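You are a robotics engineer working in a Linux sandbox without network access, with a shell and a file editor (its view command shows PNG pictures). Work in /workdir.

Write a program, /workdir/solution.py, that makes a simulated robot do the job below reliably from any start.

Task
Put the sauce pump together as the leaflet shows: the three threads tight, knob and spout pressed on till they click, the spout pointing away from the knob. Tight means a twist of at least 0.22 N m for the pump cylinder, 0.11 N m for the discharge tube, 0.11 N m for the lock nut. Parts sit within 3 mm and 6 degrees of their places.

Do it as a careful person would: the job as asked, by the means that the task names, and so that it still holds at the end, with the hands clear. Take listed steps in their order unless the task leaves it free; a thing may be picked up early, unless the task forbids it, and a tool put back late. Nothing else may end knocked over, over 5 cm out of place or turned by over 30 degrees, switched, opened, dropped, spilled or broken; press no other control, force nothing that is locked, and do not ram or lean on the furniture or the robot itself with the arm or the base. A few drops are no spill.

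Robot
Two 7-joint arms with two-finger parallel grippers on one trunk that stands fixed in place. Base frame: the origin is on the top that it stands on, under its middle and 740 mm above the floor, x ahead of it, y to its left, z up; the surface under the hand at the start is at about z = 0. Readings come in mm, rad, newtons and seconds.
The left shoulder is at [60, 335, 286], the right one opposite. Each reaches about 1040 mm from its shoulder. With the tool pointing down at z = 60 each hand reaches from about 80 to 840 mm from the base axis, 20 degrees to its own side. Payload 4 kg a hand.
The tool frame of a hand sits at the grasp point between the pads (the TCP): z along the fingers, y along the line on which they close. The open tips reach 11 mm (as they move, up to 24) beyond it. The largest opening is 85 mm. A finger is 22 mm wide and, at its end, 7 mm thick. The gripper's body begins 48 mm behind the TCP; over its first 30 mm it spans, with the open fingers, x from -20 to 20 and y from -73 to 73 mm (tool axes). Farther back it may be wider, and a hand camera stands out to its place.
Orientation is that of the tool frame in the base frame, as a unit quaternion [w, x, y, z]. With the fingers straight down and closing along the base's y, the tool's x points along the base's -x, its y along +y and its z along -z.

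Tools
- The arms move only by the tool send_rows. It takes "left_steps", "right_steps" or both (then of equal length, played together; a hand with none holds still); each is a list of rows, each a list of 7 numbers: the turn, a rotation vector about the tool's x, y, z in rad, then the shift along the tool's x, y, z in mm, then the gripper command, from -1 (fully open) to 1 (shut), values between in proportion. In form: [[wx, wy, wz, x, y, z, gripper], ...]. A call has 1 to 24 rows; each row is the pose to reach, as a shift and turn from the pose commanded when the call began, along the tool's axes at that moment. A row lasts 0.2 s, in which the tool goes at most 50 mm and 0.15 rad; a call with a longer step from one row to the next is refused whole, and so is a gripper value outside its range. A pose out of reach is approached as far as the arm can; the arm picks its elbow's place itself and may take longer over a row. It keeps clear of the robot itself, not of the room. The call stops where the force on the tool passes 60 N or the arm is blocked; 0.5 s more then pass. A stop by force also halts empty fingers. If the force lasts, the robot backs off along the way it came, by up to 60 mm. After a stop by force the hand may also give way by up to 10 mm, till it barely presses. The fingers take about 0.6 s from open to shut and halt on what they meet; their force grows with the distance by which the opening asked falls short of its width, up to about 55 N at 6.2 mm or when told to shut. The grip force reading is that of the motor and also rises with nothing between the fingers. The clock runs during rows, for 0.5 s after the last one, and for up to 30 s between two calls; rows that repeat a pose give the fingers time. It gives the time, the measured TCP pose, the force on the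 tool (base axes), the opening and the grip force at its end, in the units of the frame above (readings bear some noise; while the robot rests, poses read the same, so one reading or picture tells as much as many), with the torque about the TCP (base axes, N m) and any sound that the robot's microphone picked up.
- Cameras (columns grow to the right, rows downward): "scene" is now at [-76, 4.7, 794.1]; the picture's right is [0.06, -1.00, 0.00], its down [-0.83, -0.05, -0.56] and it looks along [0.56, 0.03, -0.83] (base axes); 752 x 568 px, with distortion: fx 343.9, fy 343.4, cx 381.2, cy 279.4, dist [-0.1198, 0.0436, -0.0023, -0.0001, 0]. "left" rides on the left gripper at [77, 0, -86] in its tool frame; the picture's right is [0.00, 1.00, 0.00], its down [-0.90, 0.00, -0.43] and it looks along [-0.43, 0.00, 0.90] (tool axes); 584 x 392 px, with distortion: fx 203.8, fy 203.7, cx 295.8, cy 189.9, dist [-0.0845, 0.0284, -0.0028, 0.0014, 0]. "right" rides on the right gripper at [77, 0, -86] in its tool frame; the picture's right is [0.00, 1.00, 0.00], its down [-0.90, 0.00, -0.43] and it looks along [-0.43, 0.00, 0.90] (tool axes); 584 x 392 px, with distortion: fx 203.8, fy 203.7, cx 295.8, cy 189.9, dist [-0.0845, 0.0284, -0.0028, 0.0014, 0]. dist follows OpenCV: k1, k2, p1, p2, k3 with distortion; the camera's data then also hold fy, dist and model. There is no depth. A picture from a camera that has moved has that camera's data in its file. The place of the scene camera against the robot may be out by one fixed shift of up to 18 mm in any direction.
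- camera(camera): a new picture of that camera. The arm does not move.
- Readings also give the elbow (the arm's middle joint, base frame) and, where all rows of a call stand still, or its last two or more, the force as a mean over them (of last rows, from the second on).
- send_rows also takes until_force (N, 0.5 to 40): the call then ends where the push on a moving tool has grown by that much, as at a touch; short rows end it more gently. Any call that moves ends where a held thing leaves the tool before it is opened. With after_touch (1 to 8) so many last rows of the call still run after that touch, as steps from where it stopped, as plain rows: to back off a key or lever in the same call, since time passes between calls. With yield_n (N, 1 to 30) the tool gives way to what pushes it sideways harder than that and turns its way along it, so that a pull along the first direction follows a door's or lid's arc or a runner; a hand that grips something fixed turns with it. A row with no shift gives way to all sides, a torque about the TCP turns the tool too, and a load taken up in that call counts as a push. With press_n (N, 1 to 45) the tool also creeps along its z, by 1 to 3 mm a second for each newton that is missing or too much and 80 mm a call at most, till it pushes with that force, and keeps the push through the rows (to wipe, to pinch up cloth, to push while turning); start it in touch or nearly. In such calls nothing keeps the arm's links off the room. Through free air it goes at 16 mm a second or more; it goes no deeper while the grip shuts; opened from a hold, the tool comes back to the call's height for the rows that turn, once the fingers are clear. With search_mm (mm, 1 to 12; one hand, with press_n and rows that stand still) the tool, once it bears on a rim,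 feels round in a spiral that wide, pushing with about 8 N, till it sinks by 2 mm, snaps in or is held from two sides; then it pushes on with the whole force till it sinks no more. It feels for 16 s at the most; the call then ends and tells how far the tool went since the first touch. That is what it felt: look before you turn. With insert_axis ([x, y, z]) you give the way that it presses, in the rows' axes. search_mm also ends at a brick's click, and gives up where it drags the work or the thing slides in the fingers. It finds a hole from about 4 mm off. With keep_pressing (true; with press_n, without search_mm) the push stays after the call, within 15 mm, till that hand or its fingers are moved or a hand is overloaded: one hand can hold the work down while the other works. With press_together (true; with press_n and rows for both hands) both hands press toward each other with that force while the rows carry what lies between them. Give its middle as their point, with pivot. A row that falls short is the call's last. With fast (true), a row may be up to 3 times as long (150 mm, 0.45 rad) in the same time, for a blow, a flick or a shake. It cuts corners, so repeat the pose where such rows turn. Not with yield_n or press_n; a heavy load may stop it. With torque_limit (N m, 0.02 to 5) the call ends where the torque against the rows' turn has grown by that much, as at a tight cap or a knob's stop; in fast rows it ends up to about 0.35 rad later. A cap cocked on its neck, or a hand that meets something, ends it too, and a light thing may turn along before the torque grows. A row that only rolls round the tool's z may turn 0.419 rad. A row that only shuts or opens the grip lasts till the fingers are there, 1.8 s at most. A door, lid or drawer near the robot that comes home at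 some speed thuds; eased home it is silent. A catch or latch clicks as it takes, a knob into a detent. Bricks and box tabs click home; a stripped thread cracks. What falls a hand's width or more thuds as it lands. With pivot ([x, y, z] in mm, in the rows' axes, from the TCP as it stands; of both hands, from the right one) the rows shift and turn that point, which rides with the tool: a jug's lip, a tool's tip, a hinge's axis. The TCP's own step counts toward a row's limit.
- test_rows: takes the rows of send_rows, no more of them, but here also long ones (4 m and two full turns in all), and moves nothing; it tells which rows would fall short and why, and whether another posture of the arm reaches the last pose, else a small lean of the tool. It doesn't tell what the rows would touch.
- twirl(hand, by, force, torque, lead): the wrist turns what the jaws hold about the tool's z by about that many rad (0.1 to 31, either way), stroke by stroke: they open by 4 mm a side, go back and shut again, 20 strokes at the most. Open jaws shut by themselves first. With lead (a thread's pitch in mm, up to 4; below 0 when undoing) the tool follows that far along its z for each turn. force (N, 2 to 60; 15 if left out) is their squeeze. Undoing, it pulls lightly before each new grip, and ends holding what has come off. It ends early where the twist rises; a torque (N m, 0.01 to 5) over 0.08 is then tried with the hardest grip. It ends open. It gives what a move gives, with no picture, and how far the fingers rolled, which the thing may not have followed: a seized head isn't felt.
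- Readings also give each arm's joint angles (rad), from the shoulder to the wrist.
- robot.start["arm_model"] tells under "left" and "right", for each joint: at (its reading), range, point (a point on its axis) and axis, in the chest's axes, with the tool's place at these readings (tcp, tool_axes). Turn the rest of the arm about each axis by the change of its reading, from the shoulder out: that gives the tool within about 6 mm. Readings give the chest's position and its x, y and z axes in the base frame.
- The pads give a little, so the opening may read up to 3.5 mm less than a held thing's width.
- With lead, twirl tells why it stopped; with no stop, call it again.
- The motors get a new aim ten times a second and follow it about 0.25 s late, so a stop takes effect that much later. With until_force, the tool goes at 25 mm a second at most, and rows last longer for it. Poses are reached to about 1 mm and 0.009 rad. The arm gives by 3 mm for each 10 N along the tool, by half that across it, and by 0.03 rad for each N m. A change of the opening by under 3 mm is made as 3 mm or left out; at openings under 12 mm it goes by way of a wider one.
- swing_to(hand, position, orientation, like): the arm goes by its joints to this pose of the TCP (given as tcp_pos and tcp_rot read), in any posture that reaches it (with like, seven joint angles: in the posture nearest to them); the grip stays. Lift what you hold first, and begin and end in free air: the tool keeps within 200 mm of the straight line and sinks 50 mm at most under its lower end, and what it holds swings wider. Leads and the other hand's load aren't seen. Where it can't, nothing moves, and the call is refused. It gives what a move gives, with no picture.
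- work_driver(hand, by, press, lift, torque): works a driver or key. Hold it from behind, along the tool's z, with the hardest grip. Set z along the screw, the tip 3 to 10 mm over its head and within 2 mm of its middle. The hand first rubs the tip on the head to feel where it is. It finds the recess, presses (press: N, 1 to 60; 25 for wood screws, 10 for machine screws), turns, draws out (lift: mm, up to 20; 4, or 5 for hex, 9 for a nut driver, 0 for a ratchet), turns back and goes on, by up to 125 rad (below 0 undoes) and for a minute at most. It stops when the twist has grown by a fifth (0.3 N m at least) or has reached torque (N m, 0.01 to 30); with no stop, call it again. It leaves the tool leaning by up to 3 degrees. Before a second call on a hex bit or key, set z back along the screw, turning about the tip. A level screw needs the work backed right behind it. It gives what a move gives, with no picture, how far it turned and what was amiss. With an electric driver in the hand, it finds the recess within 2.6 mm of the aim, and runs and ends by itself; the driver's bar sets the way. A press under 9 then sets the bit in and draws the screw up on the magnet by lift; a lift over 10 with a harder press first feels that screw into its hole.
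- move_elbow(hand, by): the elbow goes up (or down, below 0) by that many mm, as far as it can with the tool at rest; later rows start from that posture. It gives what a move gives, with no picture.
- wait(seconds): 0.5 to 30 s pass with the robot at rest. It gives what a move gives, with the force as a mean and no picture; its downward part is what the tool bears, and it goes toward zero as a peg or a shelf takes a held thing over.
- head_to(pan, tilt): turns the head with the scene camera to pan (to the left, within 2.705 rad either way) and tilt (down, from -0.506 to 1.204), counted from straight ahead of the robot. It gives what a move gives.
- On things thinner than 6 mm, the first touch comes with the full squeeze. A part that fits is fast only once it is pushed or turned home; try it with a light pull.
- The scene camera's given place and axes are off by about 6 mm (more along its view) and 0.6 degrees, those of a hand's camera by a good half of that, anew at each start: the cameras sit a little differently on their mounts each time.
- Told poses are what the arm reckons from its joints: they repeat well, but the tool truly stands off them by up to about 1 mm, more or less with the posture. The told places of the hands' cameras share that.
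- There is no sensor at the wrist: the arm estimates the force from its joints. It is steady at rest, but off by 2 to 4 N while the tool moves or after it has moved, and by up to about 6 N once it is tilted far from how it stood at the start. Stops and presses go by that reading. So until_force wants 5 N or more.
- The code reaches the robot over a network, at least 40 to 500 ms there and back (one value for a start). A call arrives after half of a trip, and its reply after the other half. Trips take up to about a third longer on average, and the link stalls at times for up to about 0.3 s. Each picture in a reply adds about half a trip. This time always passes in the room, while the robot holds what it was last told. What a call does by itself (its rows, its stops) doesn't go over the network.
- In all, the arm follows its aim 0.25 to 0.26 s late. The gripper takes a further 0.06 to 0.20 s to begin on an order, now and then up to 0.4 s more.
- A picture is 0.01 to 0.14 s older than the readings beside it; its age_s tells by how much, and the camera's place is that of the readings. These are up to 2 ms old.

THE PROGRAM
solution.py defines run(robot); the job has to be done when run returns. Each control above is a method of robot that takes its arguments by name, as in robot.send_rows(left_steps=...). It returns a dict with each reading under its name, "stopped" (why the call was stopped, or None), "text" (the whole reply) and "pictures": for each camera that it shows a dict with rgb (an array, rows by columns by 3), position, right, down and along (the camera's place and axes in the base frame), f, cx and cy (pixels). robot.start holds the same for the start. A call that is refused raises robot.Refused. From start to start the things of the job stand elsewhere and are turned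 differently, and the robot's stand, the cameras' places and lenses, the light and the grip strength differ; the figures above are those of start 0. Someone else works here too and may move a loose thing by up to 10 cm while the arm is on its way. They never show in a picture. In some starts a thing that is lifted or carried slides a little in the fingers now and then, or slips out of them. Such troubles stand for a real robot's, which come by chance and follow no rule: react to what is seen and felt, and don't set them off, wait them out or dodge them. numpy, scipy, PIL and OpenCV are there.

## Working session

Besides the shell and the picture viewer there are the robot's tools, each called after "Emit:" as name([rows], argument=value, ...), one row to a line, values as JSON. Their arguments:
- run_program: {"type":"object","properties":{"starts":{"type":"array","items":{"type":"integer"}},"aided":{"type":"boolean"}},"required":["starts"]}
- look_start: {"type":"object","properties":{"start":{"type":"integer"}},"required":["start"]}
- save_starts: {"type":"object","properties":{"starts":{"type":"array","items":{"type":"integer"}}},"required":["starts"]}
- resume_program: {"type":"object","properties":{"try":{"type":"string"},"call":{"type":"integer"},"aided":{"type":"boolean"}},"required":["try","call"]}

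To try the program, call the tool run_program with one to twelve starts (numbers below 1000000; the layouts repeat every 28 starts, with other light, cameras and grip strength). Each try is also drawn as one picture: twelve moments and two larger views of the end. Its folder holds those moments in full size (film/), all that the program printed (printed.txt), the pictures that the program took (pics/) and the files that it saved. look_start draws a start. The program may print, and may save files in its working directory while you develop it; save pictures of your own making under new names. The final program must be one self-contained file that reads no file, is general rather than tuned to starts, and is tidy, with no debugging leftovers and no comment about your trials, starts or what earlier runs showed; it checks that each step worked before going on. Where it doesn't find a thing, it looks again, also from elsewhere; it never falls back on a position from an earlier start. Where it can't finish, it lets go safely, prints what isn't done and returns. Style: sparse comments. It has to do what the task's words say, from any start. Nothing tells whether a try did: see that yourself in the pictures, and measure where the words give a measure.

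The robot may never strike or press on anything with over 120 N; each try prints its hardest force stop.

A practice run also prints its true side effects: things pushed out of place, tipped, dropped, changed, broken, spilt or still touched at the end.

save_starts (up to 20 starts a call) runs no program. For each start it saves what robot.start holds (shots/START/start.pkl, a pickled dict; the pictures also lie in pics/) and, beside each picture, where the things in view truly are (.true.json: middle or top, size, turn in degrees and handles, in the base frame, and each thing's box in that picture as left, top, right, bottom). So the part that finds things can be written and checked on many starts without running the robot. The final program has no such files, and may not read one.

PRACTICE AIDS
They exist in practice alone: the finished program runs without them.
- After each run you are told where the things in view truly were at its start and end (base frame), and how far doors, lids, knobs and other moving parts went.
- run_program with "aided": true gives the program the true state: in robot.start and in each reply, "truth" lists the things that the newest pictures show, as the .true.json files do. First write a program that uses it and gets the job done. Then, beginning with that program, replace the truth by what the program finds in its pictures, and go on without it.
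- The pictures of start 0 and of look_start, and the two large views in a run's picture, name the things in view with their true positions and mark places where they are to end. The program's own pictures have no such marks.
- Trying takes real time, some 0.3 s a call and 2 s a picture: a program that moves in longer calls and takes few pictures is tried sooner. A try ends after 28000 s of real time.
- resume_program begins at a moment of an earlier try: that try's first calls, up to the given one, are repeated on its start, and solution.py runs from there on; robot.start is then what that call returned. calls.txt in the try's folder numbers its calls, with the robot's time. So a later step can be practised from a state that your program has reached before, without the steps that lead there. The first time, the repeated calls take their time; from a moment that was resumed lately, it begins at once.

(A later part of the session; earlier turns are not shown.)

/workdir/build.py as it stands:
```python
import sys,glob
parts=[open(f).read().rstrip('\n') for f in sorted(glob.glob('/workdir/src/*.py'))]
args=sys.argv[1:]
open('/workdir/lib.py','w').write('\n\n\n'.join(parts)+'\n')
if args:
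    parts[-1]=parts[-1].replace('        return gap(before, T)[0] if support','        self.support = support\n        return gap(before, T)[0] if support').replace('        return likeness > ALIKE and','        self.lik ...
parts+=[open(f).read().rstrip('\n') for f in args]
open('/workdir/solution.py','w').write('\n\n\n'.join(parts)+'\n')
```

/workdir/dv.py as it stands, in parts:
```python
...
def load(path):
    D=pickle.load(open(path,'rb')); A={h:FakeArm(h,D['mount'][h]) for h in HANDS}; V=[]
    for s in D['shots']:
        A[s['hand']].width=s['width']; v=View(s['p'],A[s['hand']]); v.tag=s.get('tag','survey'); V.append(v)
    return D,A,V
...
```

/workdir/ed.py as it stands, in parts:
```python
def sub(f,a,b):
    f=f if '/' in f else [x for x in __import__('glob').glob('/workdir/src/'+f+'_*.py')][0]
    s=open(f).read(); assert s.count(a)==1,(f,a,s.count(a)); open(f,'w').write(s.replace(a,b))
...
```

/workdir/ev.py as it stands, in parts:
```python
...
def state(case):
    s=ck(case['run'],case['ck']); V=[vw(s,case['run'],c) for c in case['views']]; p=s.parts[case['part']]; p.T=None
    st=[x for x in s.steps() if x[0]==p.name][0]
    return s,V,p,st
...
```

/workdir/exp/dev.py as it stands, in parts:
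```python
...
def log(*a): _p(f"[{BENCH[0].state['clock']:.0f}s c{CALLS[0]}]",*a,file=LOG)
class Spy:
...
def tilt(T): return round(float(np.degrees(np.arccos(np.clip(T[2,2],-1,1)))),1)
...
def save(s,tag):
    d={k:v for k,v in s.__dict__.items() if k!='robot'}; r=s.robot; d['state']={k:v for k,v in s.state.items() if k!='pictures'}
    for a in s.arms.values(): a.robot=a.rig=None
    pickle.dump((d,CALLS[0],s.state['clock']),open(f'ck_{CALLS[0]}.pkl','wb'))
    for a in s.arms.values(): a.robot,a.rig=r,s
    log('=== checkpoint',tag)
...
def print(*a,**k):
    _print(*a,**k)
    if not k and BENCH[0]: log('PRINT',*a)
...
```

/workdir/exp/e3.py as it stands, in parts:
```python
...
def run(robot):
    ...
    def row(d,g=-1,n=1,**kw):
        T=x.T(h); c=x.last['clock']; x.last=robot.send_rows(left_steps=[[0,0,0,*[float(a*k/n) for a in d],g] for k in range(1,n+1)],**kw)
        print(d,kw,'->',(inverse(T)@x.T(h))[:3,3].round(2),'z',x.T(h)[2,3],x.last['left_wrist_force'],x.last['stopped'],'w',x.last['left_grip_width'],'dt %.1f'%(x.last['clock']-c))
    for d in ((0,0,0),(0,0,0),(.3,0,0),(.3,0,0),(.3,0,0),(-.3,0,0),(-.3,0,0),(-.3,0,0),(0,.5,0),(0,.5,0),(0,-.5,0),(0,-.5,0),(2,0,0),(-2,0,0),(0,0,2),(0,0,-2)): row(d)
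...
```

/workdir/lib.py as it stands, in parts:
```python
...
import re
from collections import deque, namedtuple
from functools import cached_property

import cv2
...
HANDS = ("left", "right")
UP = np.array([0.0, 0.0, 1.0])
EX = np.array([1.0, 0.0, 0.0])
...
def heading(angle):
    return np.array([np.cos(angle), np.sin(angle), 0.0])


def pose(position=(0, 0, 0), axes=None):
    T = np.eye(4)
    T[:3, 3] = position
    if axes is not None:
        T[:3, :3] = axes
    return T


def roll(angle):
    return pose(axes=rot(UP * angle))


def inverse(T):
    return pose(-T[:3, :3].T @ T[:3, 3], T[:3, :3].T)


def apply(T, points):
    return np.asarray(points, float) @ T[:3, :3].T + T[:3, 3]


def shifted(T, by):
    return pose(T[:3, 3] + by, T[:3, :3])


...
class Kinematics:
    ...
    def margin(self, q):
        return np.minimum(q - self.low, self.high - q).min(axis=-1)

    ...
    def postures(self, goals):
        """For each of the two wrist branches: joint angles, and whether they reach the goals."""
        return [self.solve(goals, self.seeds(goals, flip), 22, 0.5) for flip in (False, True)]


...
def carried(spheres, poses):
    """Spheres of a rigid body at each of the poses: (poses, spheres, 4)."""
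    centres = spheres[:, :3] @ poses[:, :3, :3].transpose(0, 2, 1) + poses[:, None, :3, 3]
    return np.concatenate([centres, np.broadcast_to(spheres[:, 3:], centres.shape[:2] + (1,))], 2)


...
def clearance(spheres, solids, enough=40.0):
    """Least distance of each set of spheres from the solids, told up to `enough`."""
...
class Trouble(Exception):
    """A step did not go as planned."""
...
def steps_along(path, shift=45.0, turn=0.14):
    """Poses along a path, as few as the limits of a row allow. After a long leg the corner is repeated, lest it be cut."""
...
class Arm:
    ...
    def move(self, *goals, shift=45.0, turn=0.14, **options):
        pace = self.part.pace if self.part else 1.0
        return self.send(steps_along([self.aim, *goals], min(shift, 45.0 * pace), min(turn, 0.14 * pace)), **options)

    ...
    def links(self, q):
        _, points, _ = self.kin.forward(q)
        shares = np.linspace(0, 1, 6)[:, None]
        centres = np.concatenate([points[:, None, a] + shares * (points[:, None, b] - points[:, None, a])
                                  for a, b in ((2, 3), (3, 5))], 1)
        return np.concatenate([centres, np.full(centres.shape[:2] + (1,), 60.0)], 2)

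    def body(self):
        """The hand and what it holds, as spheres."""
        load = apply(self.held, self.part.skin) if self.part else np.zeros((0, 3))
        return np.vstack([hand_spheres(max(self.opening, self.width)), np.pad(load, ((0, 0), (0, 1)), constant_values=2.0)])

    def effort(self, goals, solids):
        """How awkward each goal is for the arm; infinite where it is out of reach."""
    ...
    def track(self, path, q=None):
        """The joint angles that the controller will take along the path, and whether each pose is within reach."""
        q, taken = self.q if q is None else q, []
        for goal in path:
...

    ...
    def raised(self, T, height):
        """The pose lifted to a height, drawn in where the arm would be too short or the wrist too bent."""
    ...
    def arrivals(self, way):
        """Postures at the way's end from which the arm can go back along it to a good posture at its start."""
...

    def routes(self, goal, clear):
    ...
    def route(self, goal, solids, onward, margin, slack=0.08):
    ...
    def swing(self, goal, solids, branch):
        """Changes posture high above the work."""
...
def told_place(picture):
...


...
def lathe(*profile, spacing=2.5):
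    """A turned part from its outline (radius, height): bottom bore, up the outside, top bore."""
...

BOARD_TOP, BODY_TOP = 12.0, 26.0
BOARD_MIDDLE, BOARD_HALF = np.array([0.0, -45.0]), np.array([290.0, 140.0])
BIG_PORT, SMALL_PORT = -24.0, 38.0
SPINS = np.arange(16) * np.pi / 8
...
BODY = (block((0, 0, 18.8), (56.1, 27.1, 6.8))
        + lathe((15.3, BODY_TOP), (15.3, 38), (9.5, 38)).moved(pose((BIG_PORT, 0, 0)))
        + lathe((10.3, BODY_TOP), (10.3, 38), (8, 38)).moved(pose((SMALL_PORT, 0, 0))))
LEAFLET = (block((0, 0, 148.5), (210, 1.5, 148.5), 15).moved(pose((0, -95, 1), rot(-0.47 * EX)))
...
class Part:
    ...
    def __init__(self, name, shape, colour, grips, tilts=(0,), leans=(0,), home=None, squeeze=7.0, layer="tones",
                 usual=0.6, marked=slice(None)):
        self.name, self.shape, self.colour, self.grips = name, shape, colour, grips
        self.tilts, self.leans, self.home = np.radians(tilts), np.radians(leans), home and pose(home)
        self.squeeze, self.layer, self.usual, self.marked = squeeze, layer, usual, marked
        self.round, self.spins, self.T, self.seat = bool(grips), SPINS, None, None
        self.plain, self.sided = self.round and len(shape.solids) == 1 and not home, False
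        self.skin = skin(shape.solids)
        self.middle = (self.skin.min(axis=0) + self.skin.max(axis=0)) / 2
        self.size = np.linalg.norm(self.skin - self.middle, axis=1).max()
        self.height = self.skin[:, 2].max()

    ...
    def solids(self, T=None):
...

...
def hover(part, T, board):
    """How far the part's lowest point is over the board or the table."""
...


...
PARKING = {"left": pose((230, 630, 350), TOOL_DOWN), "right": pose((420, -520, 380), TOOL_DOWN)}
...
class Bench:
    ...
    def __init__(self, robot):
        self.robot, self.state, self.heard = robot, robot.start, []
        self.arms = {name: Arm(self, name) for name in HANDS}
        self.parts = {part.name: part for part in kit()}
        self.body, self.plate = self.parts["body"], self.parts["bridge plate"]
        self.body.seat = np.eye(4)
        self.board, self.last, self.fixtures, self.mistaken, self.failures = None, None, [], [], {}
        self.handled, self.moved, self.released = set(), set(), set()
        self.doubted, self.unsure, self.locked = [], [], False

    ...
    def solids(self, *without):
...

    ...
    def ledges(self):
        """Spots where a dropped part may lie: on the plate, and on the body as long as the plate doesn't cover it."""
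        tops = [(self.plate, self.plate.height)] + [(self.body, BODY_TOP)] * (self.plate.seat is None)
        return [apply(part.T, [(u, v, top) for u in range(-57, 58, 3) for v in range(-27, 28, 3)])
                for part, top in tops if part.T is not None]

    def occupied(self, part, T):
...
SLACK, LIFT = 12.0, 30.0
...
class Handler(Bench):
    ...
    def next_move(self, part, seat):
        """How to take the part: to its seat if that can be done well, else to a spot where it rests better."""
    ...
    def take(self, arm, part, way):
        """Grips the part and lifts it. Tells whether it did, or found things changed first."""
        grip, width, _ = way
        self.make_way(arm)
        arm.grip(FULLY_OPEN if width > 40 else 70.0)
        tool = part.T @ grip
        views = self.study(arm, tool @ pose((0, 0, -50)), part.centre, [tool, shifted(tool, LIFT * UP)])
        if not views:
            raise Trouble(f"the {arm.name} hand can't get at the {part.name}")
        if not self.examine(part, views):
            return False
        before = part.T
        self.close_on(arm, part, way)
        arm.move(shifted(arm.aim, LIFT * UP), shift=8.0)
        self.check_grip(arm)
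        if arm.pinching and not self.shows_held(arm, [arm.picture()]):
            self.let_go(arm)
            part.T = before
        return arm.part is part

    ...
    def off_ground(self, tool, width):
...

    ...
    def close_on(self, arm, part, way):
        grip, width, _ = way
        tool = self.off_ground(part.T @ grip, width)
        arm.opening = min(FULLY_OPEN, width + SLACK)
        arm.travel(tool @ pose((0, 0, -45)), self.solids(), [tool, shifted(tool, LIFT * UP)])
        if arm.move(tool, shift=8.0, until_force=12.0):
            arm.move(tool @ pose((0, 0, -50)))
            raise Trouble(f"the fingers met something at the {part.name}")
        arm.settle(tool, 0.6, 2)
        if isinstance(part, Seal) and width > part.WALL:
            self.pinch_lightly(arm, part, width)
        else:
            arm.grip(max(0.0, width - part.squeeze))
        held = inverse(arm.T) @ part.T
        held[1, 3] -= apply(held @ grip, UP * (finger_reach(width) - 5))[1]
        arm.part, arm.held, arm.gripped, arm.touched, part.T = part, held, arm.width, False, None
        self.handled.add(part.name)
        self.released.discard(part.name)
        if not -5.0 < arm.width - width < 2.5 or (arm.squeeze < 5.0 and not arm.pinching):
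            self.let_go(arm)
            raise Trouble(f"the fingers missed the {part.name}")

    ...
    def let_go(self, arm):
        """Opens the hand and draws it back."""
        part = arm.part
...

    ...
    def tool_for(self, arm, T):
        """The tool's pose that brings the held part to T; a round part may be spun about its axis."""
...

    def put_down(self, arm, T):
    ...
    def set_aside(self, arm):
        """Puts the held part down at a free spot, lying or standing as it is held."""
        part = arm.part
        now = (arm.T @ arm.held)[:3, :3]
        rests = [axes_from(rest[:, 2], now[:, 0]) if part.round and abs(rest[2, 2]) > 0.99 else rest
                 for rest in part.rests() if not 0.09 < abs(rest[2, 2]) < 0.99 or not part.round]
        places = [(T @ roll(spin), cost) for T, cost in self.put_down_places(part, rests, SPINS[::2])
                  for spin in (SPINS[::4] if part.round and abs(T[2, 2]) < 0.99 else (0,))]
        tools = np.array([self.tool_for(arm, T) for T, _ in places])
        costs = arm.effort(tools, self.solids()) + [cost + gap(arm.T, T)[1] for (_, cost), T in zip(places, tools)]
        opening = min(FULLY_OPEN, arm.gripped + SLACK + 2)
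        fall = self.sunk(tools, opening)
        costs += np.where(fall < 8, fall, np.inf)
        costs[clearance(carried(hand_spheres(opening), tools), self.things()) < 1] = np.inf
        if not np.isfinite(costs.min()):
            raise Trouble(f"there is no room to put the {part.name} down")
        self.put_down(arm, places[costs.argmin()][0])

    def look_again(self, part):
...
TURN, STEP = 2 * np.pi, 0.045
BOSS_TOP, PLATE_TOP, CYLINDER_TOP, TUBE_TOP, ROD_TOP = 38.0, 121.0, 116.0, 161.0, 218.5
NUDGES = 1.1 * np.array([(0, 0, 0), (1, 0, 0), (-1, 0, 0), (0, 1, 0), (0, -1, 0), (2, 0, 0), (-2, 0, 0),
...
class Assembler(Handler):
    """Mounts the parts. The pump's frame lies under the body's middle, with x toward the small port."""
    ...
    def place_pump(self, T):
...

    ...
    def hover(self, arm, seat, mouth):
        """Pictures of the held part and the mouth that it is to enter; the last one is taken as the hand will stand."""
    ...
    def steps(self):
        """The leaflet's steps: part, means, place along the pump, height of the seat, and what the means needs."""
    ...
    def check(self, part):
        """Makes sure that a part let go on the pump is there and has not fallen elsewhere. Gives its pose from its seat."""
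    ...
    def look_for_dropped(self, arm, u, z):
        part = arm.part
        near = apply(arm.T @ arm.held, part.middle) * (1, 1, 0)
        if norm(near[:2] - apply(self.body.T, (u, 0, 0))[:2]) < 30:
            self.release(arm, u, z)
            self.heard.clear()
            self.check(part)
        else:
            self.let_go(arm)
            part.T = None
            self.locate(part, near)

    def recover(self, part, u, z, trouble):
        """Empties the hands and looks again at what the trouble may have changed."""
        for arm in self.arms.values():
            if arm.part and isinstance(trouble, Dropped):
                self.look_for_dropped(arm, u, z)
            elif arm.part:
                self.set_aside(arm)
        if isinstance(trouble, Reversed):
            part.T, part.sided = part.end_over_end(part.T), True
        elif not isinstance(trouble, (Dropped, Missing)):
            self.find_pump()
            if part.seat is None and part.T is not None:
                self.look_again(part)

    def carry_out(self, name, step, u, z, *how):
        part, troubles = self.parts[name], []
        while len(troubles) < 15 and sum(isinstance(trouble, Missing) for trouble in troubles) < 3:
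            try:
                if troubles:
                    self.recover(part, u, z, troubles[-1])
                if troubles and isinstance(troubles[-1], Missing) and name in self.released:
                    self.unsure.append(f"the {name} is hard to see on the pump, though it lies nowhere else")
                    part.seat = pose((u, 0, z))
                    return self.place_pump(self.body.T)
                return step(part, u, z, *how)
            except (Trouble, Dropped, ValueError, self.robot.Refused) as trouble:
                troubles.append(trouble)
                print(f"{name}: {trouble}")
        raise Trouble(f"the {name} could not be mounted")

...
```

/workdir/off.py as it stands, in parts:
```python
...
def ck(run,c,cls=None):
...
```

```bash
cd /workdir && export OMP_NUM_THREADS=1 OPENBLAS_NUM_THREADS=1 && cat > t_knob.py <<'E'
from off import *
import time,os
s=ck('069_start232',53); P=s.parts
for name,step,u,z,*_ in s.steps()[:13]: P[name].seat=pose((u,0,z))
s.place_pump(s.body.T); part=P['knob']; seat=s.body.T@pose((BIG_PORT,0,208.5))
if not os.path.exists('knobplan.pkl'):
    (arm,way,T,end),final=s.next_move(part,seat); pickle.dump((arm.name,way,T,end),open('knobplan.pkl','wb'))
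name,way,T,end=pickle.load(open('knobplan.pkl','rb')); arm=s.arms[name]; part.T=T
G=T@way[0]; E=end@way[0]
print('range',arm.kin.low,arm.kin.high)
for tag,X in (('G',G),('Gback',G@pose((0,0,-50))),('Glift',shifted(G,30*UP)),('E',E),('Elift',shifted(E,30*UP)),('Eback',E@pose((0,0,-50)))):
    print(tag,X[:3,3],'z',X[:3,2],'x',X[:3,0])
    for q,ok in arm.kin.postures(X[None]): print('   ',q[0],ok,'margin %.2f'%arm.kin.margin(q)[0],'links %.0f'%clearance(arm.links(q),s.solids(part))[0])
    print('    effort',arm.effort(X[None],s.solids(part)))
E
time python3 t_knob.py
```

```text
range [-3.05 -2.2  -3.05  0.2  -3.05 -2.04 -3.05] [3.05 2.2  3.05 2.53 3.05 2.04 3.05]
G [283.73 284.15  24.53] z [-0.8  -0.33 -0.5 ] x [-0.47 -0.19  0.86]
    [-0.39  1.16 -0.42  1.71  0.05  1.32  2.71] [ True] margin 0.34 links 40
    [ 0.08  1.12  0.31  1.73  2.71 -1.44  0.15] [ True] margin 0.34 links 40
    effort [1.33]
Gback [323.65 300.71  49.67] z [-0.8  -0.33 -0.5 ] x [-0.47 -0.19  0.86]
    [-0.39  1.14 -0.42  1.57  0.04  1.48  2.72] [ True] margin 0.33 links 40
    [ 0.04  1.1   0.3   1.59  2.76 -1.58  0.1 ] [ True] margin 0.29 links 40
    effort [1.33]
Glift [283.73 284.15  54.53] z [-0.8  -0.33 -0.5 ] x [-0.47 -0.19  0.86]
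    [-0.4   1.09 -0.43  1.73  0.02  1.37  2.71] [ True] margin 0.34 links 40
    [ 0.08  1.05  0.31  1.75  2.74 -1.48  0.13] [ True] margin 0.31 links 40
    effort [1.33]
E [378.02 156.51  41.89] z [-0.54 -0.54 -0.64] x [ 0.45  0.45 -0.77]
    [ 0.02  0.97  0.02  1.71 -0.63  1.23 -0.33] [ True] margin 0.81 links 40
    [-0.07  0.98 -0.13  1.71  2.61 -1.17  2.71] [ True] margin 0.34 links 40
    effort [0.59]
Elift [378.02 156.51  71.89] z [-0.54 -0.54 -0.64] x [ 0.45  0.45 -0.77]
    [ 0.02  0.91  0.02  1.72 -0.62  1.28 -0.36] [ True] margin 0.77 links 40
    [-0.07  0.92 -0.12  1.72  2.6  -1.23  2.69] [ True] margin 0.36 links 40
    effort [0.59]
Eback [405.1  183.59  74.03] z [-0.54 -0.54 -0.64] x [ 0.45  0.45 -0.77]
    [-0.03  0.94  0.02  1.62 -0.57  1.35 -0.38] [ True] margin 0.69 links 40
    [-0.09  0.94 -0.08  1.61  2.63 -1.32  2.7 ] [ True] margin 0.35 links 40
    effort [0.62]
real	1m40.941s
user	1m39.472s
sys	0m1.386s
```

```bash
cd /workdir && export OMP_NUM_THREADS=1 OPENBLAS_NUM_THREADS=1 && cat > t_knob2.py <<'E'
from off import *
import time,os,json
s=ck('069_start232',53); P=s.parts
for name,step,u,z,*_ in s.steps()[:13]: P[name].seat=pose((u,0,z))
s.place_pump(s.body.T); part=P['knob']; seat=s.body.T@pose((BIG_PORT,0,208.5))
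name,way,T,end=pickle.load(open('knobplan.pkl','rb')); arm=s.arms[name]
d=json.load(open('runs/068_start232/pics/1204_left.json')); B=told_place(d)@inverse(arm.mount); G=B@pose((0,0,50)); E=end@way[0]
print('G',G[:3,3],G[:3,2],G[:3,0])
def put(T,q):
    s.state['left_tcp_pos']=T[:3,3]; s.state['left_tcp_rot']=np.roll(Rotation.from_matrix(T[:3,:3]).as_quat(),1); s.state['left_joint angles']=q; s.state['left_grip_width']=37.; arm.opening=30
part.T=None; arm.part=part; arm.held=inverse(way[0]); solids=s.solids()
L=shifted(G,30*UP); goal=shifted(E,30*UP); onward=[E,E@pose((0,0,-50))]
for q,ok in arm.kin.postures(L[None]):
    print('posture',q[0],ok); put(L,q[0])
    for room in ((14.,.18),(14.,),(3.,)):
        t=time.time(); r=arm.route(goal,solids,onward,*room); print(room,r and len(r),time.time()-t)
    body=arm.body()
    for w in arm.routes(goal,lambda w:True):
        path=np.array(steps_along(w,12.,.07)); c=clearance(carried(body,path),solids); qq,re=arm.track(steps_along(w+onward,30.,.12))
        print(len(w),'z %.0f'%w[1][2,3],'clear %.0f'%c.min(),'reach',re.all(),'margin %.2f'%arm.kin.margin(qq).min(),'wrist %.2f'%np.abs(qq[:,5]).min(),'links %.0f'%clearance(arm.links(qq),solids).min(),qq[-1])
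    for h in (380,450):
        a,b=arm.raised(arm.T,h),arm.raised(goal,h); print(h,a[:3,3],b[:3,3],bool(arm.route(a,solids,(),10.)),arm.arrivals([goal,b]))
E
time python3 t_knob2.py
```

```text
G [273.22 292.15  23.9 ] [-0.01 -0.87 -0.5 ] [ 0.   -0.5   0.87]
posture [-0.53  1.01  0.39  2.28 -0.94  1.23 -2.81] [ True]
(14.0, 0.18) None 3.055753231048584
(14.0,) 16 0.283236026763916
(3.0,) 16 0.3321397304534912
2 z 72 clear 10 reach False margin 0.00 wrist 1.20 links 7 [ 0.54  1.22  1.08  1.64 -1.1   1.95  0.13]
4 z 94 clear 32 reach False margin 0.00 wrist 1.25 links 40 [-0.44  1.59  3.02  0.2   0.59  2.04 -2.55]
16 z 94 clear 30 reach True margin 0.16 wrist 1.06 links 40 [-0.36  1.03 -0.55  1.6  -0.18  1.21 -0.76]
16 z 94 clear -54 reach True margin 0.15 wrist 0.01 links 40 [ 0.08  0.94  0.2   1.62  2.47 -1.42  2.86]
4 z 130 clear 32 reach False margin 0.00 wrist 1.26 links -22 [-0.25  2.17  3.05  1.52  1.29  2.04 -2.2 ]
16 z 130 clear 32 reach True margin 0.07 wrist 1.06 links 40 [-0.35  1.02 -0.52  1.6  -0.2   1.21 -0.74]
16 z 130 clear -46 reach True margin 0.07 wrist 0.03 links 40 [ 0.08  0.94  0.21  1.62  2.46 -1.43  2.86]
4 z 190 clear 32 reach False margin 0.00 wrist 1.26 links -22 [-0.25  2.17  3.05  1.52  1.29  2.04 -2.2 ]
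16 z 190 clear 32 reach False margin 0.00 wrist 1.09 links 40 [-0.26  0.98 -0.37  1.61 -0.32  1.24 -0.63]
16 z 190 clear 27 reach False margin 0.00 wrist 0.01 links 40 [-0.42  1.07 -0.66  1.6   3.05 -1.19  2.29]
4 z 250 clear 32 reach False margin 0.00 wrist 1.26 links -22 [-0.25  2.17  3.05  1.52  1.29  2.04 -2.2 ]
16 z 250 clear 32 reach False margin 0.00 wrist 1.18 links 40 [-0.09  0.94 -0.08  1.61 -0.51  1.32 -0.44]
16 z 250 clear 32 reach False margin 0.00 wrist 0.00 links 40 [-0.42  1.07 -0.66  1.6   3.05 -1.19  2.29]
4 z 320 clear 32 reach False margin 0.00 wrist 1.27 links -22 [-0.25  2.17  3.05  1.52  1.29  2.04 -2.2 ]
16 z 320 clear 32 reach False margin 0.00 wrist 1.27 links 40 [ 0.09  0.94  0.21  1.62 -0.68  1.43 -0.28]
16 z 320 clear 32 reach False margin 0.00 wrist 0.00 links 40 [ 0.18  0.96  0.37  1.63  2.38 -1.5   2.94]
4 z 400 clear 32 reach False margin 0.00 wrist 1.27 links -22 [-0.25  2.17  3.05  1.52  1.29  2.04 -2.2 ]
16 z 400 clear 32 reach False margin 0.00 wrist 1.27 links 40 [ 0.15  0.95  0.31  1.63 -0.73  1.47 -0.23]
16 z 400 clear 32 reach False margin 0.00 wrist 0.02 links 40 [ 0.25  0.98  0.49  1.63  2.32 -1.56  3.  ]
380 [273.22 292.15 380.  ] [378.02 156.51 380.  ] True [array([ 0.03,  0.45,  0.02,  1.4 , -0.63,  1.92, -0.81]), array([-0.08,  0.46, -0.14,  1.39,  2.55, -1.89,  2.27])]
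450 [273.22 292.15 450.  ] [378.02 156.51 450.  ] False []
posture [-0.82  0.98  0.    2.27  2.35 -0.97  0.08] [ True]
(14.0, 0.18) None 1.332015037536621
(14.0,) None 1.3325257301330566
(3.0,) None 1.3532204627990723
2 z 72 clear 10 reach False margin 0.00 wrist 0.87 links 40 [ 0.44  1.1   0.84  1.64  2.15 -1.77 -3.05]
4 z 94 clear 32 reach False margin 0.00 wrist 0.93 links 40 [ 0.45  1.11  0.87  1.64  2.14 -1.79 -3.05]
16 z 94 clear -54 reach True margin 0.24 wrist 0.03 links 40 [-0.39  1.05 -0.6   1.6  -0.14  1.2  -0.8 ]
16 z 94 clear 32 reach False margin 0.00 wrist 0.99 links 40 [-0.42  1.07 -0.66  1.6   3.05 -1.19  2.29]
4 z 130 clear 32 reach False margin 0.00 wrist 1.00 links 40 [ 0.48  1.14  0.92  1.64  2.11 -1.83 -3.05]
16 z 130 clear -34 reach True margin 0.23 wrist 0.04 links 40 [-0.39  1.04 -0.59  1.6  -0.15  1.2  -0.79]
16 z 130 clear 32 reach False margin 0.00 wrist 1.02 links 40 [-0.42  1.07 -0.66  1.6   3.05 -1.19  2.29]
4 z 190 clear 32 reach False margin 0.00 wrist 1.02 links 40 [ 0.52  1.18  1.02  1.64  2.07 -1.9  -3.04]
16 z 190 clear 32 reach True margin 0.23 wrist 0.01 links 40 [-0.37  1.03 -0.56  1.6  -0.17  1.21 -0.77]
16 z 190 clear 32 reach False margin 0.00 wrist 1.02 links 40 [-0.42  1.07 -0.66  1.6   3.05 -1.19  2.29]
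4 z 250 clear 32 reach False margin 0.00 wrist 1.02 links 40 [ 0.55  1.24  1.11  1.64  2.03 -1.98 -3.  ]
16 z 250 clear 32 reach True margin 0.23 wrist 0.05 links 40 [-0.35  1.02 -0.52  1.6  -0.21  1.21 -0.74]
16 z 250 clear 32 reach False margin 0.00 wrist 1.02 links 40 [-0.42  1.07 -0.66  1.6   3.05 -1.19  2.29]
4 z 320 clear 32 reach False margin 0.00 wrist 1.03 links 40 [ 0.55  1.24  1.11  1.64  2.03 -1.98 -3.  ]
16 z 320 clear 32 reach True margin 0.23 wrist 0.02 links 40 [-0.32  1.01 -0.46  1.6  -0.25  1.22 -0.69]
16 z 320 clear 32 reach True margin 0.00 wrist 1.03 links 40 [-0.42  1.07 -0.66  1.6   3.05 -1.2   2.29]
4 z 400 clear 32 reach False margin 0.00 wrist 1.03 links 40 [ 0.55  1.24  1.11  1.64  2.03 -1.98 -3.  ]
16 z 400 clear 32 reach True margin 0.14 wrist 0.01 links 40 [-0.28  0.99 -0.4   1.61 -0.29  1.23 -0.65]
16 z 400 clear 32 reach True margin 0.07 wrist 1.03 links 40 [-0.38  1.04 -0.57  1.6   2.98 -1.2   2.36]
380 [273.22 292.15 380.  ] [378.02 156.51 380.  ] True [array([ 0.03,  0.45,  0.02,  1.4 , -0.63,  1.92, -0.81]), array([-0.08,  0.46, -0.14,  1.39,  2.55, -1.89,  2.27])]
450 [273.22 292.15 450.  ] [378.02 156.51 450.  ] False []
real	0m14.596s
user	0m14.512s
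sys	0m0.076s
```

```bash
cd /workdir && grep -h REFUSED runs/*/log.txt | sed 's/^\[[^]]*\]//' | cut -c1-260 | sed 's/[0-9.]\+/N/g' | sort | uniq -c | sort -rn | head; grep -h "> swing_to" runs/*/log.txt | wc -l;  grep -h "> swing_to" runs/06*/log.txt | cut -c1-200| head -5; grep -h "found no way" runs/05*/log.txt runs/06*/log.txt | grep PRINT | cut -c1-150 | head -20
```

```text
      8  REFUSED swing_to it found no way there; nothing moved
      1  REFUSED send_rows row N steps farther than a row can; nothing moved
62
[230s c79]   > swing_to {'hand': 'left'} 
[1836s c957]   > swing_to {'hand': 'right'} 
[2225s c1038]   > swing_to {'hand': 'right'} 
[978s c558]   > swing_to {'hand': 'right'} 
[2082s c1112]   > swing_to {'hand': 'left'} 
[895s c427] PRINT discharge tube: the right arm found no way to [ 511. -122.  105.]
[1611s c999] PRINT knob: the right arm found no way to [ 544. -155.   73.]
[643s c280] PRINT cylinder: the left arm found no way to [364. 157. 111.]
[434s c160] PRINT cylinder: the left arm found no way to [364. 156. 110.]
[1347s c789] PRINT guide bush: the right arm found no way to [602. -67.  83.]
[955s c550] PRINT bridge plate: the right arm found no way to [455. -58.  62.]
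```

```bash
cd /workdir && grep -c swing runs/068_start*/calls.txt; grep -n "swing\|elbow" runs/068_start232/calls.txt | tail -8; ls runs/068_start232/film; cat runs/068_start232/pics/1204_left.json | head -c 900
```

```text
runs/068_start224/calls.txt:0
runs/068_start225/calls.txt:0
runs/068_start226/calls.txt:0
runs/068_start227/calls.txt:0
runs/068_start228/calls.txt:0
runs/068_start229/calls.txt:0
runs/068_start231/calls.txt:0
runs/068_start232/calls.txt:1
runs/068_start233/calls.txt:0
runs/068_start234/calls.txt:0
runs/068_start235/calls.txt:0
149:149 394.5 s swing_to
238:238 566.7 s move_elbow
435:435 701.0 s move_elbow
619:619 955.8 s move_elbow
671:671 995.9 s move_elbow
949:949 1427.4 s move_elbow
1139:1139 1835.3 s move_elbow
1148:1148 1852.6 s move_elbow
00_0s.png
01_51s.png
02_99s.png
03_196s.png
04_312s.png
05_520s.png
06_792s.png
07_977s.png
08_1202s.png
09_1479s.png
10_1822s.png
11_2195s.png
{"position": [273.1, 371.8, 159.1], "right": [-1.0, 0.0041, 0.0036], "down": [0.0013, 0.8233, -0.5677], "along": [-0.0053, -0.5676, -0.8233], "f": 203.8, "cx": 295.8, "cy": 189.9, "fy": 203.7, "dist": [-0.0845, 0.0284, -0.0028, 0.0014, 0], "model": "radial", "age_s": 0.046}
```

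```bash
cd /workdir && cat ed.py && python3 - <<'E'
from ed import *
sub('k','''apply(self.body.T, (u, 0, 0))[:2]) < 30:''','''apply(self.body.T, (u, 0, 0))[:2]) < 45:''')
sub('k','''                if troubles and isinstance(troubles[-1], Missing) and name in self.released:
                    self.unsure.append(f"the {name} is hard to see on the pump, though it lies nowhere else")
                    part.seat = pose((u, 0, z))
                    return self.place_pump(self.body.T)
''','''                if troubles and isinstance(troubles[-1], Missing) and name in self.handled:  # it may have fallen into place
                    part.seat = pose((u, 0, z))
                    self.place_pump(self.body.T)
                    if name in self.released:
                        return self.unsure.append(f"the {name} is hard to see on the pump, though it lies nowhere else")
                    self.check(part)
''')
sub('k','''            try:
                if arm.part:
                    self.set_aside(arm)
            except (Trouble, Dropped, self.robot.Refused):
                self.let_go(arm)
            try:''','''            for empty in (self.set_aside, self.lower, self.let_go):
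                with suppress(Trouble, Dropped, ValueError, self.robot.Refused):
                    if arm.part:
                        empty(arm)
            try:''')
sub('a','''from collections import deque, namedtuple
''','''from collections import deque, namedtuple
from contextlib import suppress
''')
sub('i','''self.board, self.last, self.fixtures, self.mistaken, self.failures = None, None, [], [], {}''',
'''self.board, self.last, self.fixtures, self.mistaken, self.failures = None, self.arms["left"], [], [], {}''')
sub('i','''        """Spots where a dropped part may lie: on the plate, and on the body as long as the plate doesn't cover it."""
        tops = [(self.plate, self.plate.height)] + [(self.body, BODY_TOP)] * (self.plate.seat is None)
        return [apply(part.T, [(u, v, top) for u in range(-57, 58, 3) for v in range(-27, 28, 3)])
                for part, top in tops if part.T is not None]
''','''        """Spots where a dropped part may lie: on the plate, and on the body and its ports while the plate is off."""
        grid = np.array([(u, v, 0.0) for u in range(-57, 58, 3) for v in range(-27, 28, 3)])
        rims = [u * EX + radius * heading(a) + BOSS_TOP * UP for a in np.linspace(0, 2 * np.pi, 32)
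                for u, radius in ((BIG_PORT, 11.0), (BIG_PORT, 14.0), (SMALL_PORT, 9.5))]
        tops = [(self.plate, grid + self.plate.height * UP)]
        tops += [(self.body, grid + BODY_TOP * UP), (self.body, rims)] * (self.plate.seat is None)
        return [apply(part.T, spots) for part, spots in tops if part.T is not None]
''')
sub('g','''BOARD_TOP, BODY_TOP = 12.0, 26.0''','''BOARD_TOP, BODY_TOP, BOSS_TOP = 12.0, 26.0, 38.0''')
sub('g','''lathe((15.3, BODY_TOP), (15.3, 38), (9.5, 38))''','''lathe((15.3, BODY_TOP), (15.3, BOSS_TOP), (9.5, BOSS_TOP))''')
sub('g','''lathe((10.3, BODY_TOP), (10.3, 38), (8, 38))''','''lathe((10.3, BODY_TOP), (10.3, BOSS_TOP), (8, BOSS_TOP))''')
sub('k','''BOSS_TOP, PLATE_TOP, CYLINDER_TOP, TUBE_TOP, ROD_TOP = 38.0, 121.0, 116.0, 161.0, 218.5''','''PLATE_TOP, CYLINDER_TOP, TUBE_TOP, ROD_TOP = 121.0, 116.0, 161.0, 218.5''')
sub('j','''        arm.part, arm.held, arm.gripped, arm.touched, part.T = part, held, arm.width, False, None
''','''        arm.part, arm.held, arm.gripped, arm.touched = part, held, arm.width, False
        part.origin, part.T = part.T, None
''')
sub('g','''self.round, self.spins, self.T, self.seat = bool(grips), SPINS, None, None''','''self.round, self.spins, self.T, self.seat, self.origin = bool(grips), SPINS, None, None, None''')
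sub('j','''        tool = part.T @ grip
        views =''','''        tool = part.T @ grip
        if arm.q[5] < 0:  # a wrist that is bent the other way is best righted while the hand is empty
            arm.swing(tool, self.solids(), 0)
        views =''')
sub('j','''        """Puts the held part down at a free spot, lying or standing as it is held."""''','''        """Puts the held part down at a free spot that the arm can get to, or else back where it was."""''')
sub('j','''        if not np.isfinite(costs.min()):
            raise Trouble(f"there is no room to put the {part.name} down")
        self.put_down(arm, places[costs.argmin()][0])
''','''        choices = [places[k][0] for k in np.argsort(costs)[:10] if np.isfinite(costs[k])]
        choices += [part.origin] * int(hover(part, part.origin, self.board) < 3)
        if not choices:
            raise Trouble(f"there is no room to put the {part.name} down")

        def reachable(T):
            tool = self.tool_for(arm, T)
            return arm.route(shifted(tool, LIFT * UP), self.solids(), [tool, tool @ pose((0, 0, -50))], 3.0)

        self.put_down(arm, next(filter(reachable, choices), choices[0]))

    def lower(self, arm):
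        """Takes the held part straight down till it meets something, and lets go there."""
        low = shifted(arm.T, -UP * hover(arm.part, arm.T @ arm.held, self.board))
        arm.move(self.off_ground(low, arm.gripped), shift=5.0, until_force=8.0)
        self.let_go(arm)
''')
E
cat > exp/x_knob.py <<'E'
def run(robot):
    d,c,clock=pickle.load(open('/workdir/runs/069_start232/ck_53.pkl','rb'))
    s=BENCH[0]=Assembler.__new__(Assembler); s.__dict__.update(d); s.robot=r=Spy(robot); s.state=robot.start; P=s.parts; CAP[0]=260
    for a in s.arms.values(): a.robot,a.rig=r,s; a.aim=a.T; a.trail=[]; a.opening=a.width
    for name,step,u,z,*_ in s.steps()[:13]: P[name].seat=pose((u,0,z))
    s.body.T=s.board; s.place_pump(s.body.T); part=P['knob']; s.last=s.arms['right']
    name,way,T,end=pickle.load(open('/workdir/knobplan.pkl','rb')); arm=s.arms[name]
    arm.part,arm.held,arm.gripped,arm.opening=part,inverse(way[0]),arm.width,way[1]-7; part.T=None; part.origin=shifted(arm.T@arm.held,-30*UP); s.handled.add('knob')
    log('q',arm.q,'T',arm.T[:3,3],arm.T[:3,2],arm.T[:3,0],'origin',part.origin[:3,3],tilt(part.origin)); save(s,'held')
    try:
        try: s.put_down(arm,end)
        except Trouble as e:
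            log('q',arm.q,'T',arm.T[:3,3],arm.T[:3,2]); save(s,'stuck'); s.recover(part,BIG_PORT,208.5,e)
        for name,*step in s.steps()[13:14]: s.carry_out(name,*step)
    except Exception: log(traceback.format_exc()); print(traceback.format_exc()[-200:])
E
python3 build.py exp/dev.py exp/x_knob.py; awk 'length>130' lib.py
```

```text
def sub(f,a,b):
    f=f if '/' in f else [x for x in __import__('glob').glob('/workdir/src/'+f+'_*.py')][0]
    s=open(f).read(); assert s.count(a)==1,(f,a,s.count(a)); open(f,'w').write(s.replace(a,b))
def between(f,a,z,b):
    f=f if '/' in f else [x for x in __import__('glob').glob('/workdir/src/'+f+'_*.py')][0]
    s=open(f).read(); i=s.index(a); j=s.index(z,i+1) if z else len(s); open(f,'w').write(s[:i]+b+s[j:])
```

Emit:
resume_program(try="068_start232", call=1147)

```text
start 232: the program ran to its end; ended at 2031 s after 79 calls; force stops 0; side effects: none; picture: runs/070_start232/film.png
truly, at the start (base frame, mm): large valve ball middle [386.0, 27.0, 20.0], turned 72.0 degrees; small valve ball middle [681.0, -65.0, 19.0], turned 141.0 degrees; cylinder seal middle [651.0, -28.0, 23.0], turned 135.0 degrees; plunger middle [610.0, -267.0, 96.0], turned 67.0 degrees; bridge plate middle [435.0, 230.0, 24.0], turned 135.0 degrees; guide bush middle [642.0, 41.0, 20.0], turned -141.0 degrees; gauging collar middle [752.0, -108.0, 22.0], turned 135.0 degrees; gauging collar middle [706.0, -154.0, 22.0], turned 135.0 degrees; return spring middle [358.0, -1.0, 37.0], turned 37.0 degrees; spring washer middle [516.0, 106.0, 24.0], turned 135.0 degrees; pump cylinder middle [772.0, -51.0, 33.0], turned -140.0 degrees; discharge tube middle [487.0, -130.0, 23.0], turned -84.0 degrees; lock nut middle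 [385.0, 156.0, 18.0], turned -30.0 degrees; pump knob middle [274.0, 277.0, 16.0], turned -16.0 degrees; pump spout middle [553.0, 14.0, 21.0], turned 164.0 degrees; sauce pump leaflet middle [318.0, -220.0, 133.0], turned 140.0 degrees
truly, at the end (base frame, mm): cylinder seal middle [502.0, -30.0, 28.0], turned 117.0 degrees; plunger middle [500.0, -31.0, 134.0], turned 42.0 degrees; bridge plate middle [484.0, -14.0, 119.0], turned 131.0 degrees; guide bush middle [500.0, -31.0, 124.0], turned -147.0 degrees; gauging collar middle [501.0, -30.0, 146.0], turned 107.0 degrees; gauging collar middle [500.0, -30.0, 136.0], turned 154.0 degrees; return spring middle [501.0, -30.0, 176.0], turned 31.0 degrees; spring washer middle [500.0, -31.0, 203.0], turned 132.0 degrees; pump cylinder middle [501.0, -30.0, 73.0], turned 162.0 degrees; discharge tube middle [459.0, 16.0, 94.0], turned -149.0 degrees; lock nut middle [459.0, 16.0, 127.0], turned -72.0 degrees; pump knob middle [500.0, -31.0, 224.0], turned -70.0 degrees; pump spout middle [553.0, 13.0, 21.0], turned 164.0 degrees; pump body middle [485.0, -13.0, 25.0], turned 132.0 degrees; pump drying board middle [516.0, 21.0, 13.0], turned 135.0 degrees; sauce pump leaflet middle [318.0, -220.0, 133.0], turned 140.0 degrees
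```

```bash
cd /workdir && cut -c1-220 runs/070_start232/log.txt | head -50
```

```text
[1848s c0] q [ 1.75 -1.16  2.45  2.31 -0.07  0.64  2.43] T [273.8 289.3  55.1] [ 0.01 -0.86 -0.5 ] [-0.   -0.5   0.86] origin [273.78 277.82  31.52] 179.6
[1848s c0] === checkpoint held
[1864s c4] held knob 0.57 d [-0.07  0.07  0.16] [0.1 0.3 0.1] end [11.2   0.1   6.77] th 0
[1870s c8] plan knob 4.0s left to [-132.   54.   16.] t0.0 w 37.8 pitch 30 tool tilt 40 -> 30 from [192.  -30.   29.9] t 70.0
[1898s c16] examine knob 1.4s False [186.6 -34.7  29.4] t 65.2 like 0.76 th [1, 2]
[1898s c16] plan knob 5.5s left to [-132.   54.   16.] t0.0 w 37.8 pitch 30 tool tilt 35 -> 30 from [186.6 -34.7  29.4] t 65.2
[1924s c23] examine knob 1.5s True [187.6 -33.   29.9] t 64.5 like 0.70 th [3, 4]
[1934s c29] taken knob width 38.0/37.8 now 38.0 grip 23.0
[1955s c34] held knob 0.45 d [-0.11  0.24  0.12] [-0.2 -0.5  0.1] end [ 9.47  0.26 33.89] th 5
[1961s c38] plan knob 0.8s left final w 37.8 pitch 0 tool tilt 0 -> 0 from [-132.    54.    27.6] t 0.0
[1970s c43] examine knob 1.6s True [-131.7   51.7   27.6] t 0.0 like 0.65 th [6, 7]
[1980s c48] taken knob width 38.0/37.8 now 38.0 grip 22.2
[1994s c53] pump 0.4s sup 0.58 moved 1.8 [-1.6  0.7] -3.7 [8, 9]
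[1994s c53] held knob 0.60 d [0.18 0.04 0.03] [-0.  -0.4 -0. ] end [ 0.37  0.02 36.79] th 10
[1994s c53] mouth off (tool) [ 0.17 -0.13 -0.  ] [11]
[2005s c61]    probe knob sunk 7.2/6.0 end [-24.1  -0.3 211.3] F [-0. -0.  2.] 
[2018s c72]   > send_rows {} heard: snap
[2020s c73]    push 247.0:2 246.9:6 246.8:8 246.8:11 246.7:14 246.7:16 246.6:18 246.6:20 246.4:23 246.3:26 243.7:25 lowest 242.6 w 38.0 CLICK 
[2030s c79] pump 2.1s sup 0.43 moved 0.3 [-1.8  0.5] -3.5 [12, 13]
[2030s c79] inspect knob like 0.86 d [0.1 0.  1.5] rot [ 0.5 -0.3 -0. ] [14, 15] True
[2030s c79] 
[2030s c79] === checkpoint knob
```

```bash
cd /workdir && export OMP_NUM_THREADS=1 && cat > t_q.py <<'E'
from off import *
for run in ('066','067'):
  Q={h:[] for h in HANDS}; PK={h:[] for h in HANDS}
  for f in sorted(glob.glob(f'runs/{run}*/ck_*.pkl')):
    d,c,_=pickle.load(open(f,'rb'))
    for h in HANDS:
        q=np.array(d['state'][h+'_joint angles']); p=np.array(d['state'][h+'_tcp_pos'])
        (PK if abs(p[1])>480 else Q)[h].append(q)
        if abs(q[2])>1.5 or q[5]<0: print(f[5:],h,q,p)
  for h in HANDS:
    for n,X in (('work',Q),('park',PK)): print(run,h,n,len(X[h]),np.min(X[h],0)[:4],np.median(X[h],0)[:4],np.max(X[h],0)[:4])
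s=ck('069_start232',53)
for h in HANDS: print(h,s.arms[h].kin.postures(PARKING[h][None])[0])
E
python3 t_q.py | tail -50
```

```text
066_start201/ck_1055.pkl left [ 1.58  0.21  2.33  1.83 -0.16  1.46 -2.36] [301.7 450.4 349.7]
066_start201/ck_1084.pkl left [ 1.58  0.21  2.33  1.83 -0.16  1.46 -2.35] [301.7 450.4 349.7]
066_start201/ck_1147.pkl left [ 1.58  0.21  2.33  1.83 -0.16  1.46 -2.35] [301.5 450.5 349.8]
066_start201/ck_1236.pkl left [ 0.79  0.72  2.26  1.84 -0.54  1.77 -1.66] [299.4 450.  350.7]
066_start201/ck_224.pkl left [ 1.4   0.29  2.25  1.84 -0.23  1.49 -2.24] [298.9 449.2 350. ]
066_start201/ck_253.pkl left [ 1.39  0.29  2.25  1.84 -0.23  1.49 -2.24] [298.9 449.2 350. ]
066_start201/ck_401.pkl left [ 1.38  0.3   2.24  1.84 -0.23  1.49 -2.24] [298.9 449.2 350. ]
066_start201/ck_577.pkl left [ 1.37  0.3   2.24  1.84 -0.24  1.49 -2.23] [298.9 449.2 350. ]
066_start201/ck_655.pkl left [ 1.62  0.2   2.36  1.83 -0.15  1.46 -2.37] [301.7 450.4 349.7]
066_start201/ck_882.pkl left [ 1.61  0.21  2.35  1.83 -0.15  1.46 -2.37] [301.7 450.4 349.7]
066_start201/ck_931.pkl left [ 1.6   0.21  2.35  1.83 -0.15  1.46 -2.36] [301.7 450.4 349.7]
066_start201/ck_960.pkl left [ 1.6   0.21  2.34  1.83 -0.15  1.46 -2.36] [301.7 450.4 349.7]
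066_start201/ck_990.pkl left [ 1.59  0.21  2.34  1.83 -0.15  1.46 -2.36] [301.7 450.4 349.7]
066_start205/ck_51.pkl left [-2.1  -0.93 -2.48  1.21 -0.56  1.18  1.2 ] [484.2 -82.   99.8]
066_start208/ck_105.pkl left [-2.08 -0.81 -2.58  1.5  -0.49  0.97  0.04] [433.  -43.4  84.3]
066_start208/ck_52.pkl left [-2.09 -0.93 -2.48  1.23 -0.57  1.17  1.2 ] [482.8 -80.7  99.3]
066_start208/ck_78.pkl left [-1.94 -1.13 -2.05  1.11 -0.96  1.39 -1.05] [ 482.8 -114.3   87.1]
066_start214/ck_1012.pkl left [ 1.67  0.21  2.41  1.85 -0.14  1.45 -2.38] [297.1 449.4 348.6]
066_start214/ck_1042.pkl left [ 1.67  0.21  2.41  1.85 -0.14  1.45 -2.38] [297.1 449.4 348.6]
066_start214/ck_1081.pkl left [ 1.66  0.21  2.4   1.85 -0.14  1.45 -2.38] [297.1 449.4 348.6]
066_start214/ck_630.pkl left [ 1.33  0.32  2.21  1.84 -0.25  1.5  -2.21] [299.5 449.5 351. ]
066_start214/ck_845.pkl left [ 1.32  0.32  2.21  1.84 -0.25  1.5  -2.21] [299.5 449.6 351. ]
066_start214/ck_924.pkl left [ 1.68  0.2   2.42  1.85 -0.14  1.45 -2.38] [297.1 449.4 348.6]
066_start214/ck_954.pkl left [ 1.68  0.2   2.42  1.85 -0.14  1.45 -2.38] [297.1 449.3 348.6]
066_start214/ck_984.pkl left [ 1.68  0.21  2.41  1.85 -0.14  1.45 -2.38] [297.1 449.3 348.6]
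066 left work 180 [-2.12 -1.13 -2.58  0.87] [ 0.59 -0.15  0.64  1.83] [1.68 0.89 2.42 1.86]Traceback (most recent call last):
  File "/workdir/t_q.py", line 11, in <module>
    for n,X in (('work',Q),('park',PK)): print(run,h,n,len(X[h]),np.min(X[h],0)[:4],np.median(X[h],0)[:4],np.max(X[h],0)[:4])
                                                                 ~~~~~~^^^^^^^^
    return _wrapreduction(a, np.minimum, 'min', axis, None, out,
                          keepdims=keepdims, initial=initial, where=where)
    return ufunc.reduce(obj, axis, dtype, out, **passkwargs)
           ~~~~~~~~~~~~^^^^^^^^^^^^^^^^^^^^^^^^^^^^^^^^^^^^^
ValueError: zero-size array to reduction operation minimum which has no identity
```

```bash
cd /workdir && export OMP_NUM_THREADS=1 && sed -i "s/for run in ('066','067')/for run in ('067',)/" t_q.py && python3 t_q.py | tail -30
```

```text
067_start204/ck_571.pkl left [ 0.9  -0.24  1.73  1.66  0.24  1.45 -2.33] [233.4 630.8 350.9]
067_start204/ck_794.pkl left [ 0.9  -0.24  1.73  1.66  0.24  1.45 -2.33] [233.3 630.8 350.9]
067_start204/ck_842.pkl left [ 0.9  -0.24  1.73  1.66  0.24  1.45 -2.33] [233.4 630.8 350.9]
067_start204/ck_872.pkl left [ 0.9  -0.24  1.73  1.66  0.24  1.45 -2.33] [233.4 630.8 350.9]
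067_start204/ck_906.pkl left [ 0.9  -0.24  1.73  1.66  0.24  1.45 -2.33] [233.4 630.8 350.9]
067_start204/ck_935.pkl left [ 0.9  -0.24  1.73  1.66  0.24  1.45 -2.33] [233.4 630.8 350.9]
067_start204/ck_964.pkl left [ 0.9  -0.24  1.73  1.66  0.24  1.45 -2.33] [233.4 630.8 350.9]
067_start209/ck_1222.pkl right [-1.2   0.89 -1.94  1.34  0.93  2.    2.73] [ 421.7 -519.3  382.5]
067_start212/ck_1008.pkl left [ 0.87 -0.35  1.58  1.67  0.35  1.48 -2.47] [227.8 630.  346.6]
067_start212/ck_1041.pkl left [ 0.87 -0.34  1.58  1.67  0.35  1.48 -2.47] [227.8 630.  346.6]
067_start212/ck_1075.pkl left [ 0.87 -0.34  1.58  1.67  0.34  1.48 -2.47] [227.8 630.  346.6]
067_start212/ck_1105.pkl left [ 0.87 -0.34  1.58  1.67  0.34  1.48 -2.46] [227.8 630.  346.6]
067_start212/ck_1134.pkl left [ 0.87 -0.34  1.58  1.67  0.34  1.48 -2.46] [227.8 630.  346.6]
067_start212/ck_1173.pkl left [ 0.87 -0.34  1.58  1.67  0.34  1.48 -2.46] [227.8 630.  346.6]
067_start212/ck_1258.pkl left [ 0.15  0.34  1.63  1.66 -0.34  1.51 -1.64] [232.4 630.7 349.5]
067_start212/ck_374.pkl left [ 0.11  0.52  1.83  1.66 -0.5   1.62 -1.42] [230.8 629.6 351.7]
067_start212/ck_533.pkl left [ 0.12  0.52  1.83  1.66 -0.5   1.62 -1.42] [230.8 629.7 351.7]
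067_start212/ck_610.pkl left [ 0.87 -0.36  1.56  1.67  0.36  1.49 -2.49] [227.8 630.  346.6]
067_start212/ck_927.pkl left [ 0.87 -0.35  1.57  1.67  0.35  1.49 -2.48] [227.8 630.  346.6]
067_start214/ck_128.pkl left [ 0.87 -0.32  1.59  1.67  0.33  1.48 -2.45] [231.  630.2 348.9]
067_start214/ck_159.pkl left [ 0.87 -0.32  1.59  1.67  0.33  1.48 -2.45] [231.  630.2 348.9]
067_start220/ck_1232.pkl left [ 0.15  0.23  1.5   1.66 -0.23  1.47 -1.77] [229.2 629.7 349.9]
067_start220/ck_1262.pkl left [ 0.15  0.23  1.5   1.66 -0.23  1.47 -1.77] [229.2 629.7 349.9]
067_start220/ck_1299.pkl left [ 0.15  0.23  1.5   1.66 -0.23  1.47 -1.77] [229.2 629.7 349.9]
067 left work 54 [ 0.19  0.34 -0.97  0.52] [0.84 0.72 0.28 1.43] [1.09 1.04 0.59 1.83]
067 left park 138 [-0.86 -0.48  0.21  1.64] [0.14 0.09 1.45 1.66] [0.92 0.52 1.83 1.67]
067 right work 138 [ 0.14  0.51 -0.64  1.06] [0.66 0.63 0.06 1.32] [1.18 0.81 0.84 1.62]
067 right park 54 [-1.2   0.23 -1.94  1.34] [0.28 0.32 1.1  1.39] [0.39 0.89 1.37 1.4 ]
left (array([[-1.05,  0.08,  0.01,  1.64, -0.  ,  1.42, -2.08]]), array([ True]))
right (array([[-0.37,  0.22,  0.16,  1.37, -0.04,  1.55, -2.62]]), array([ True]))
```

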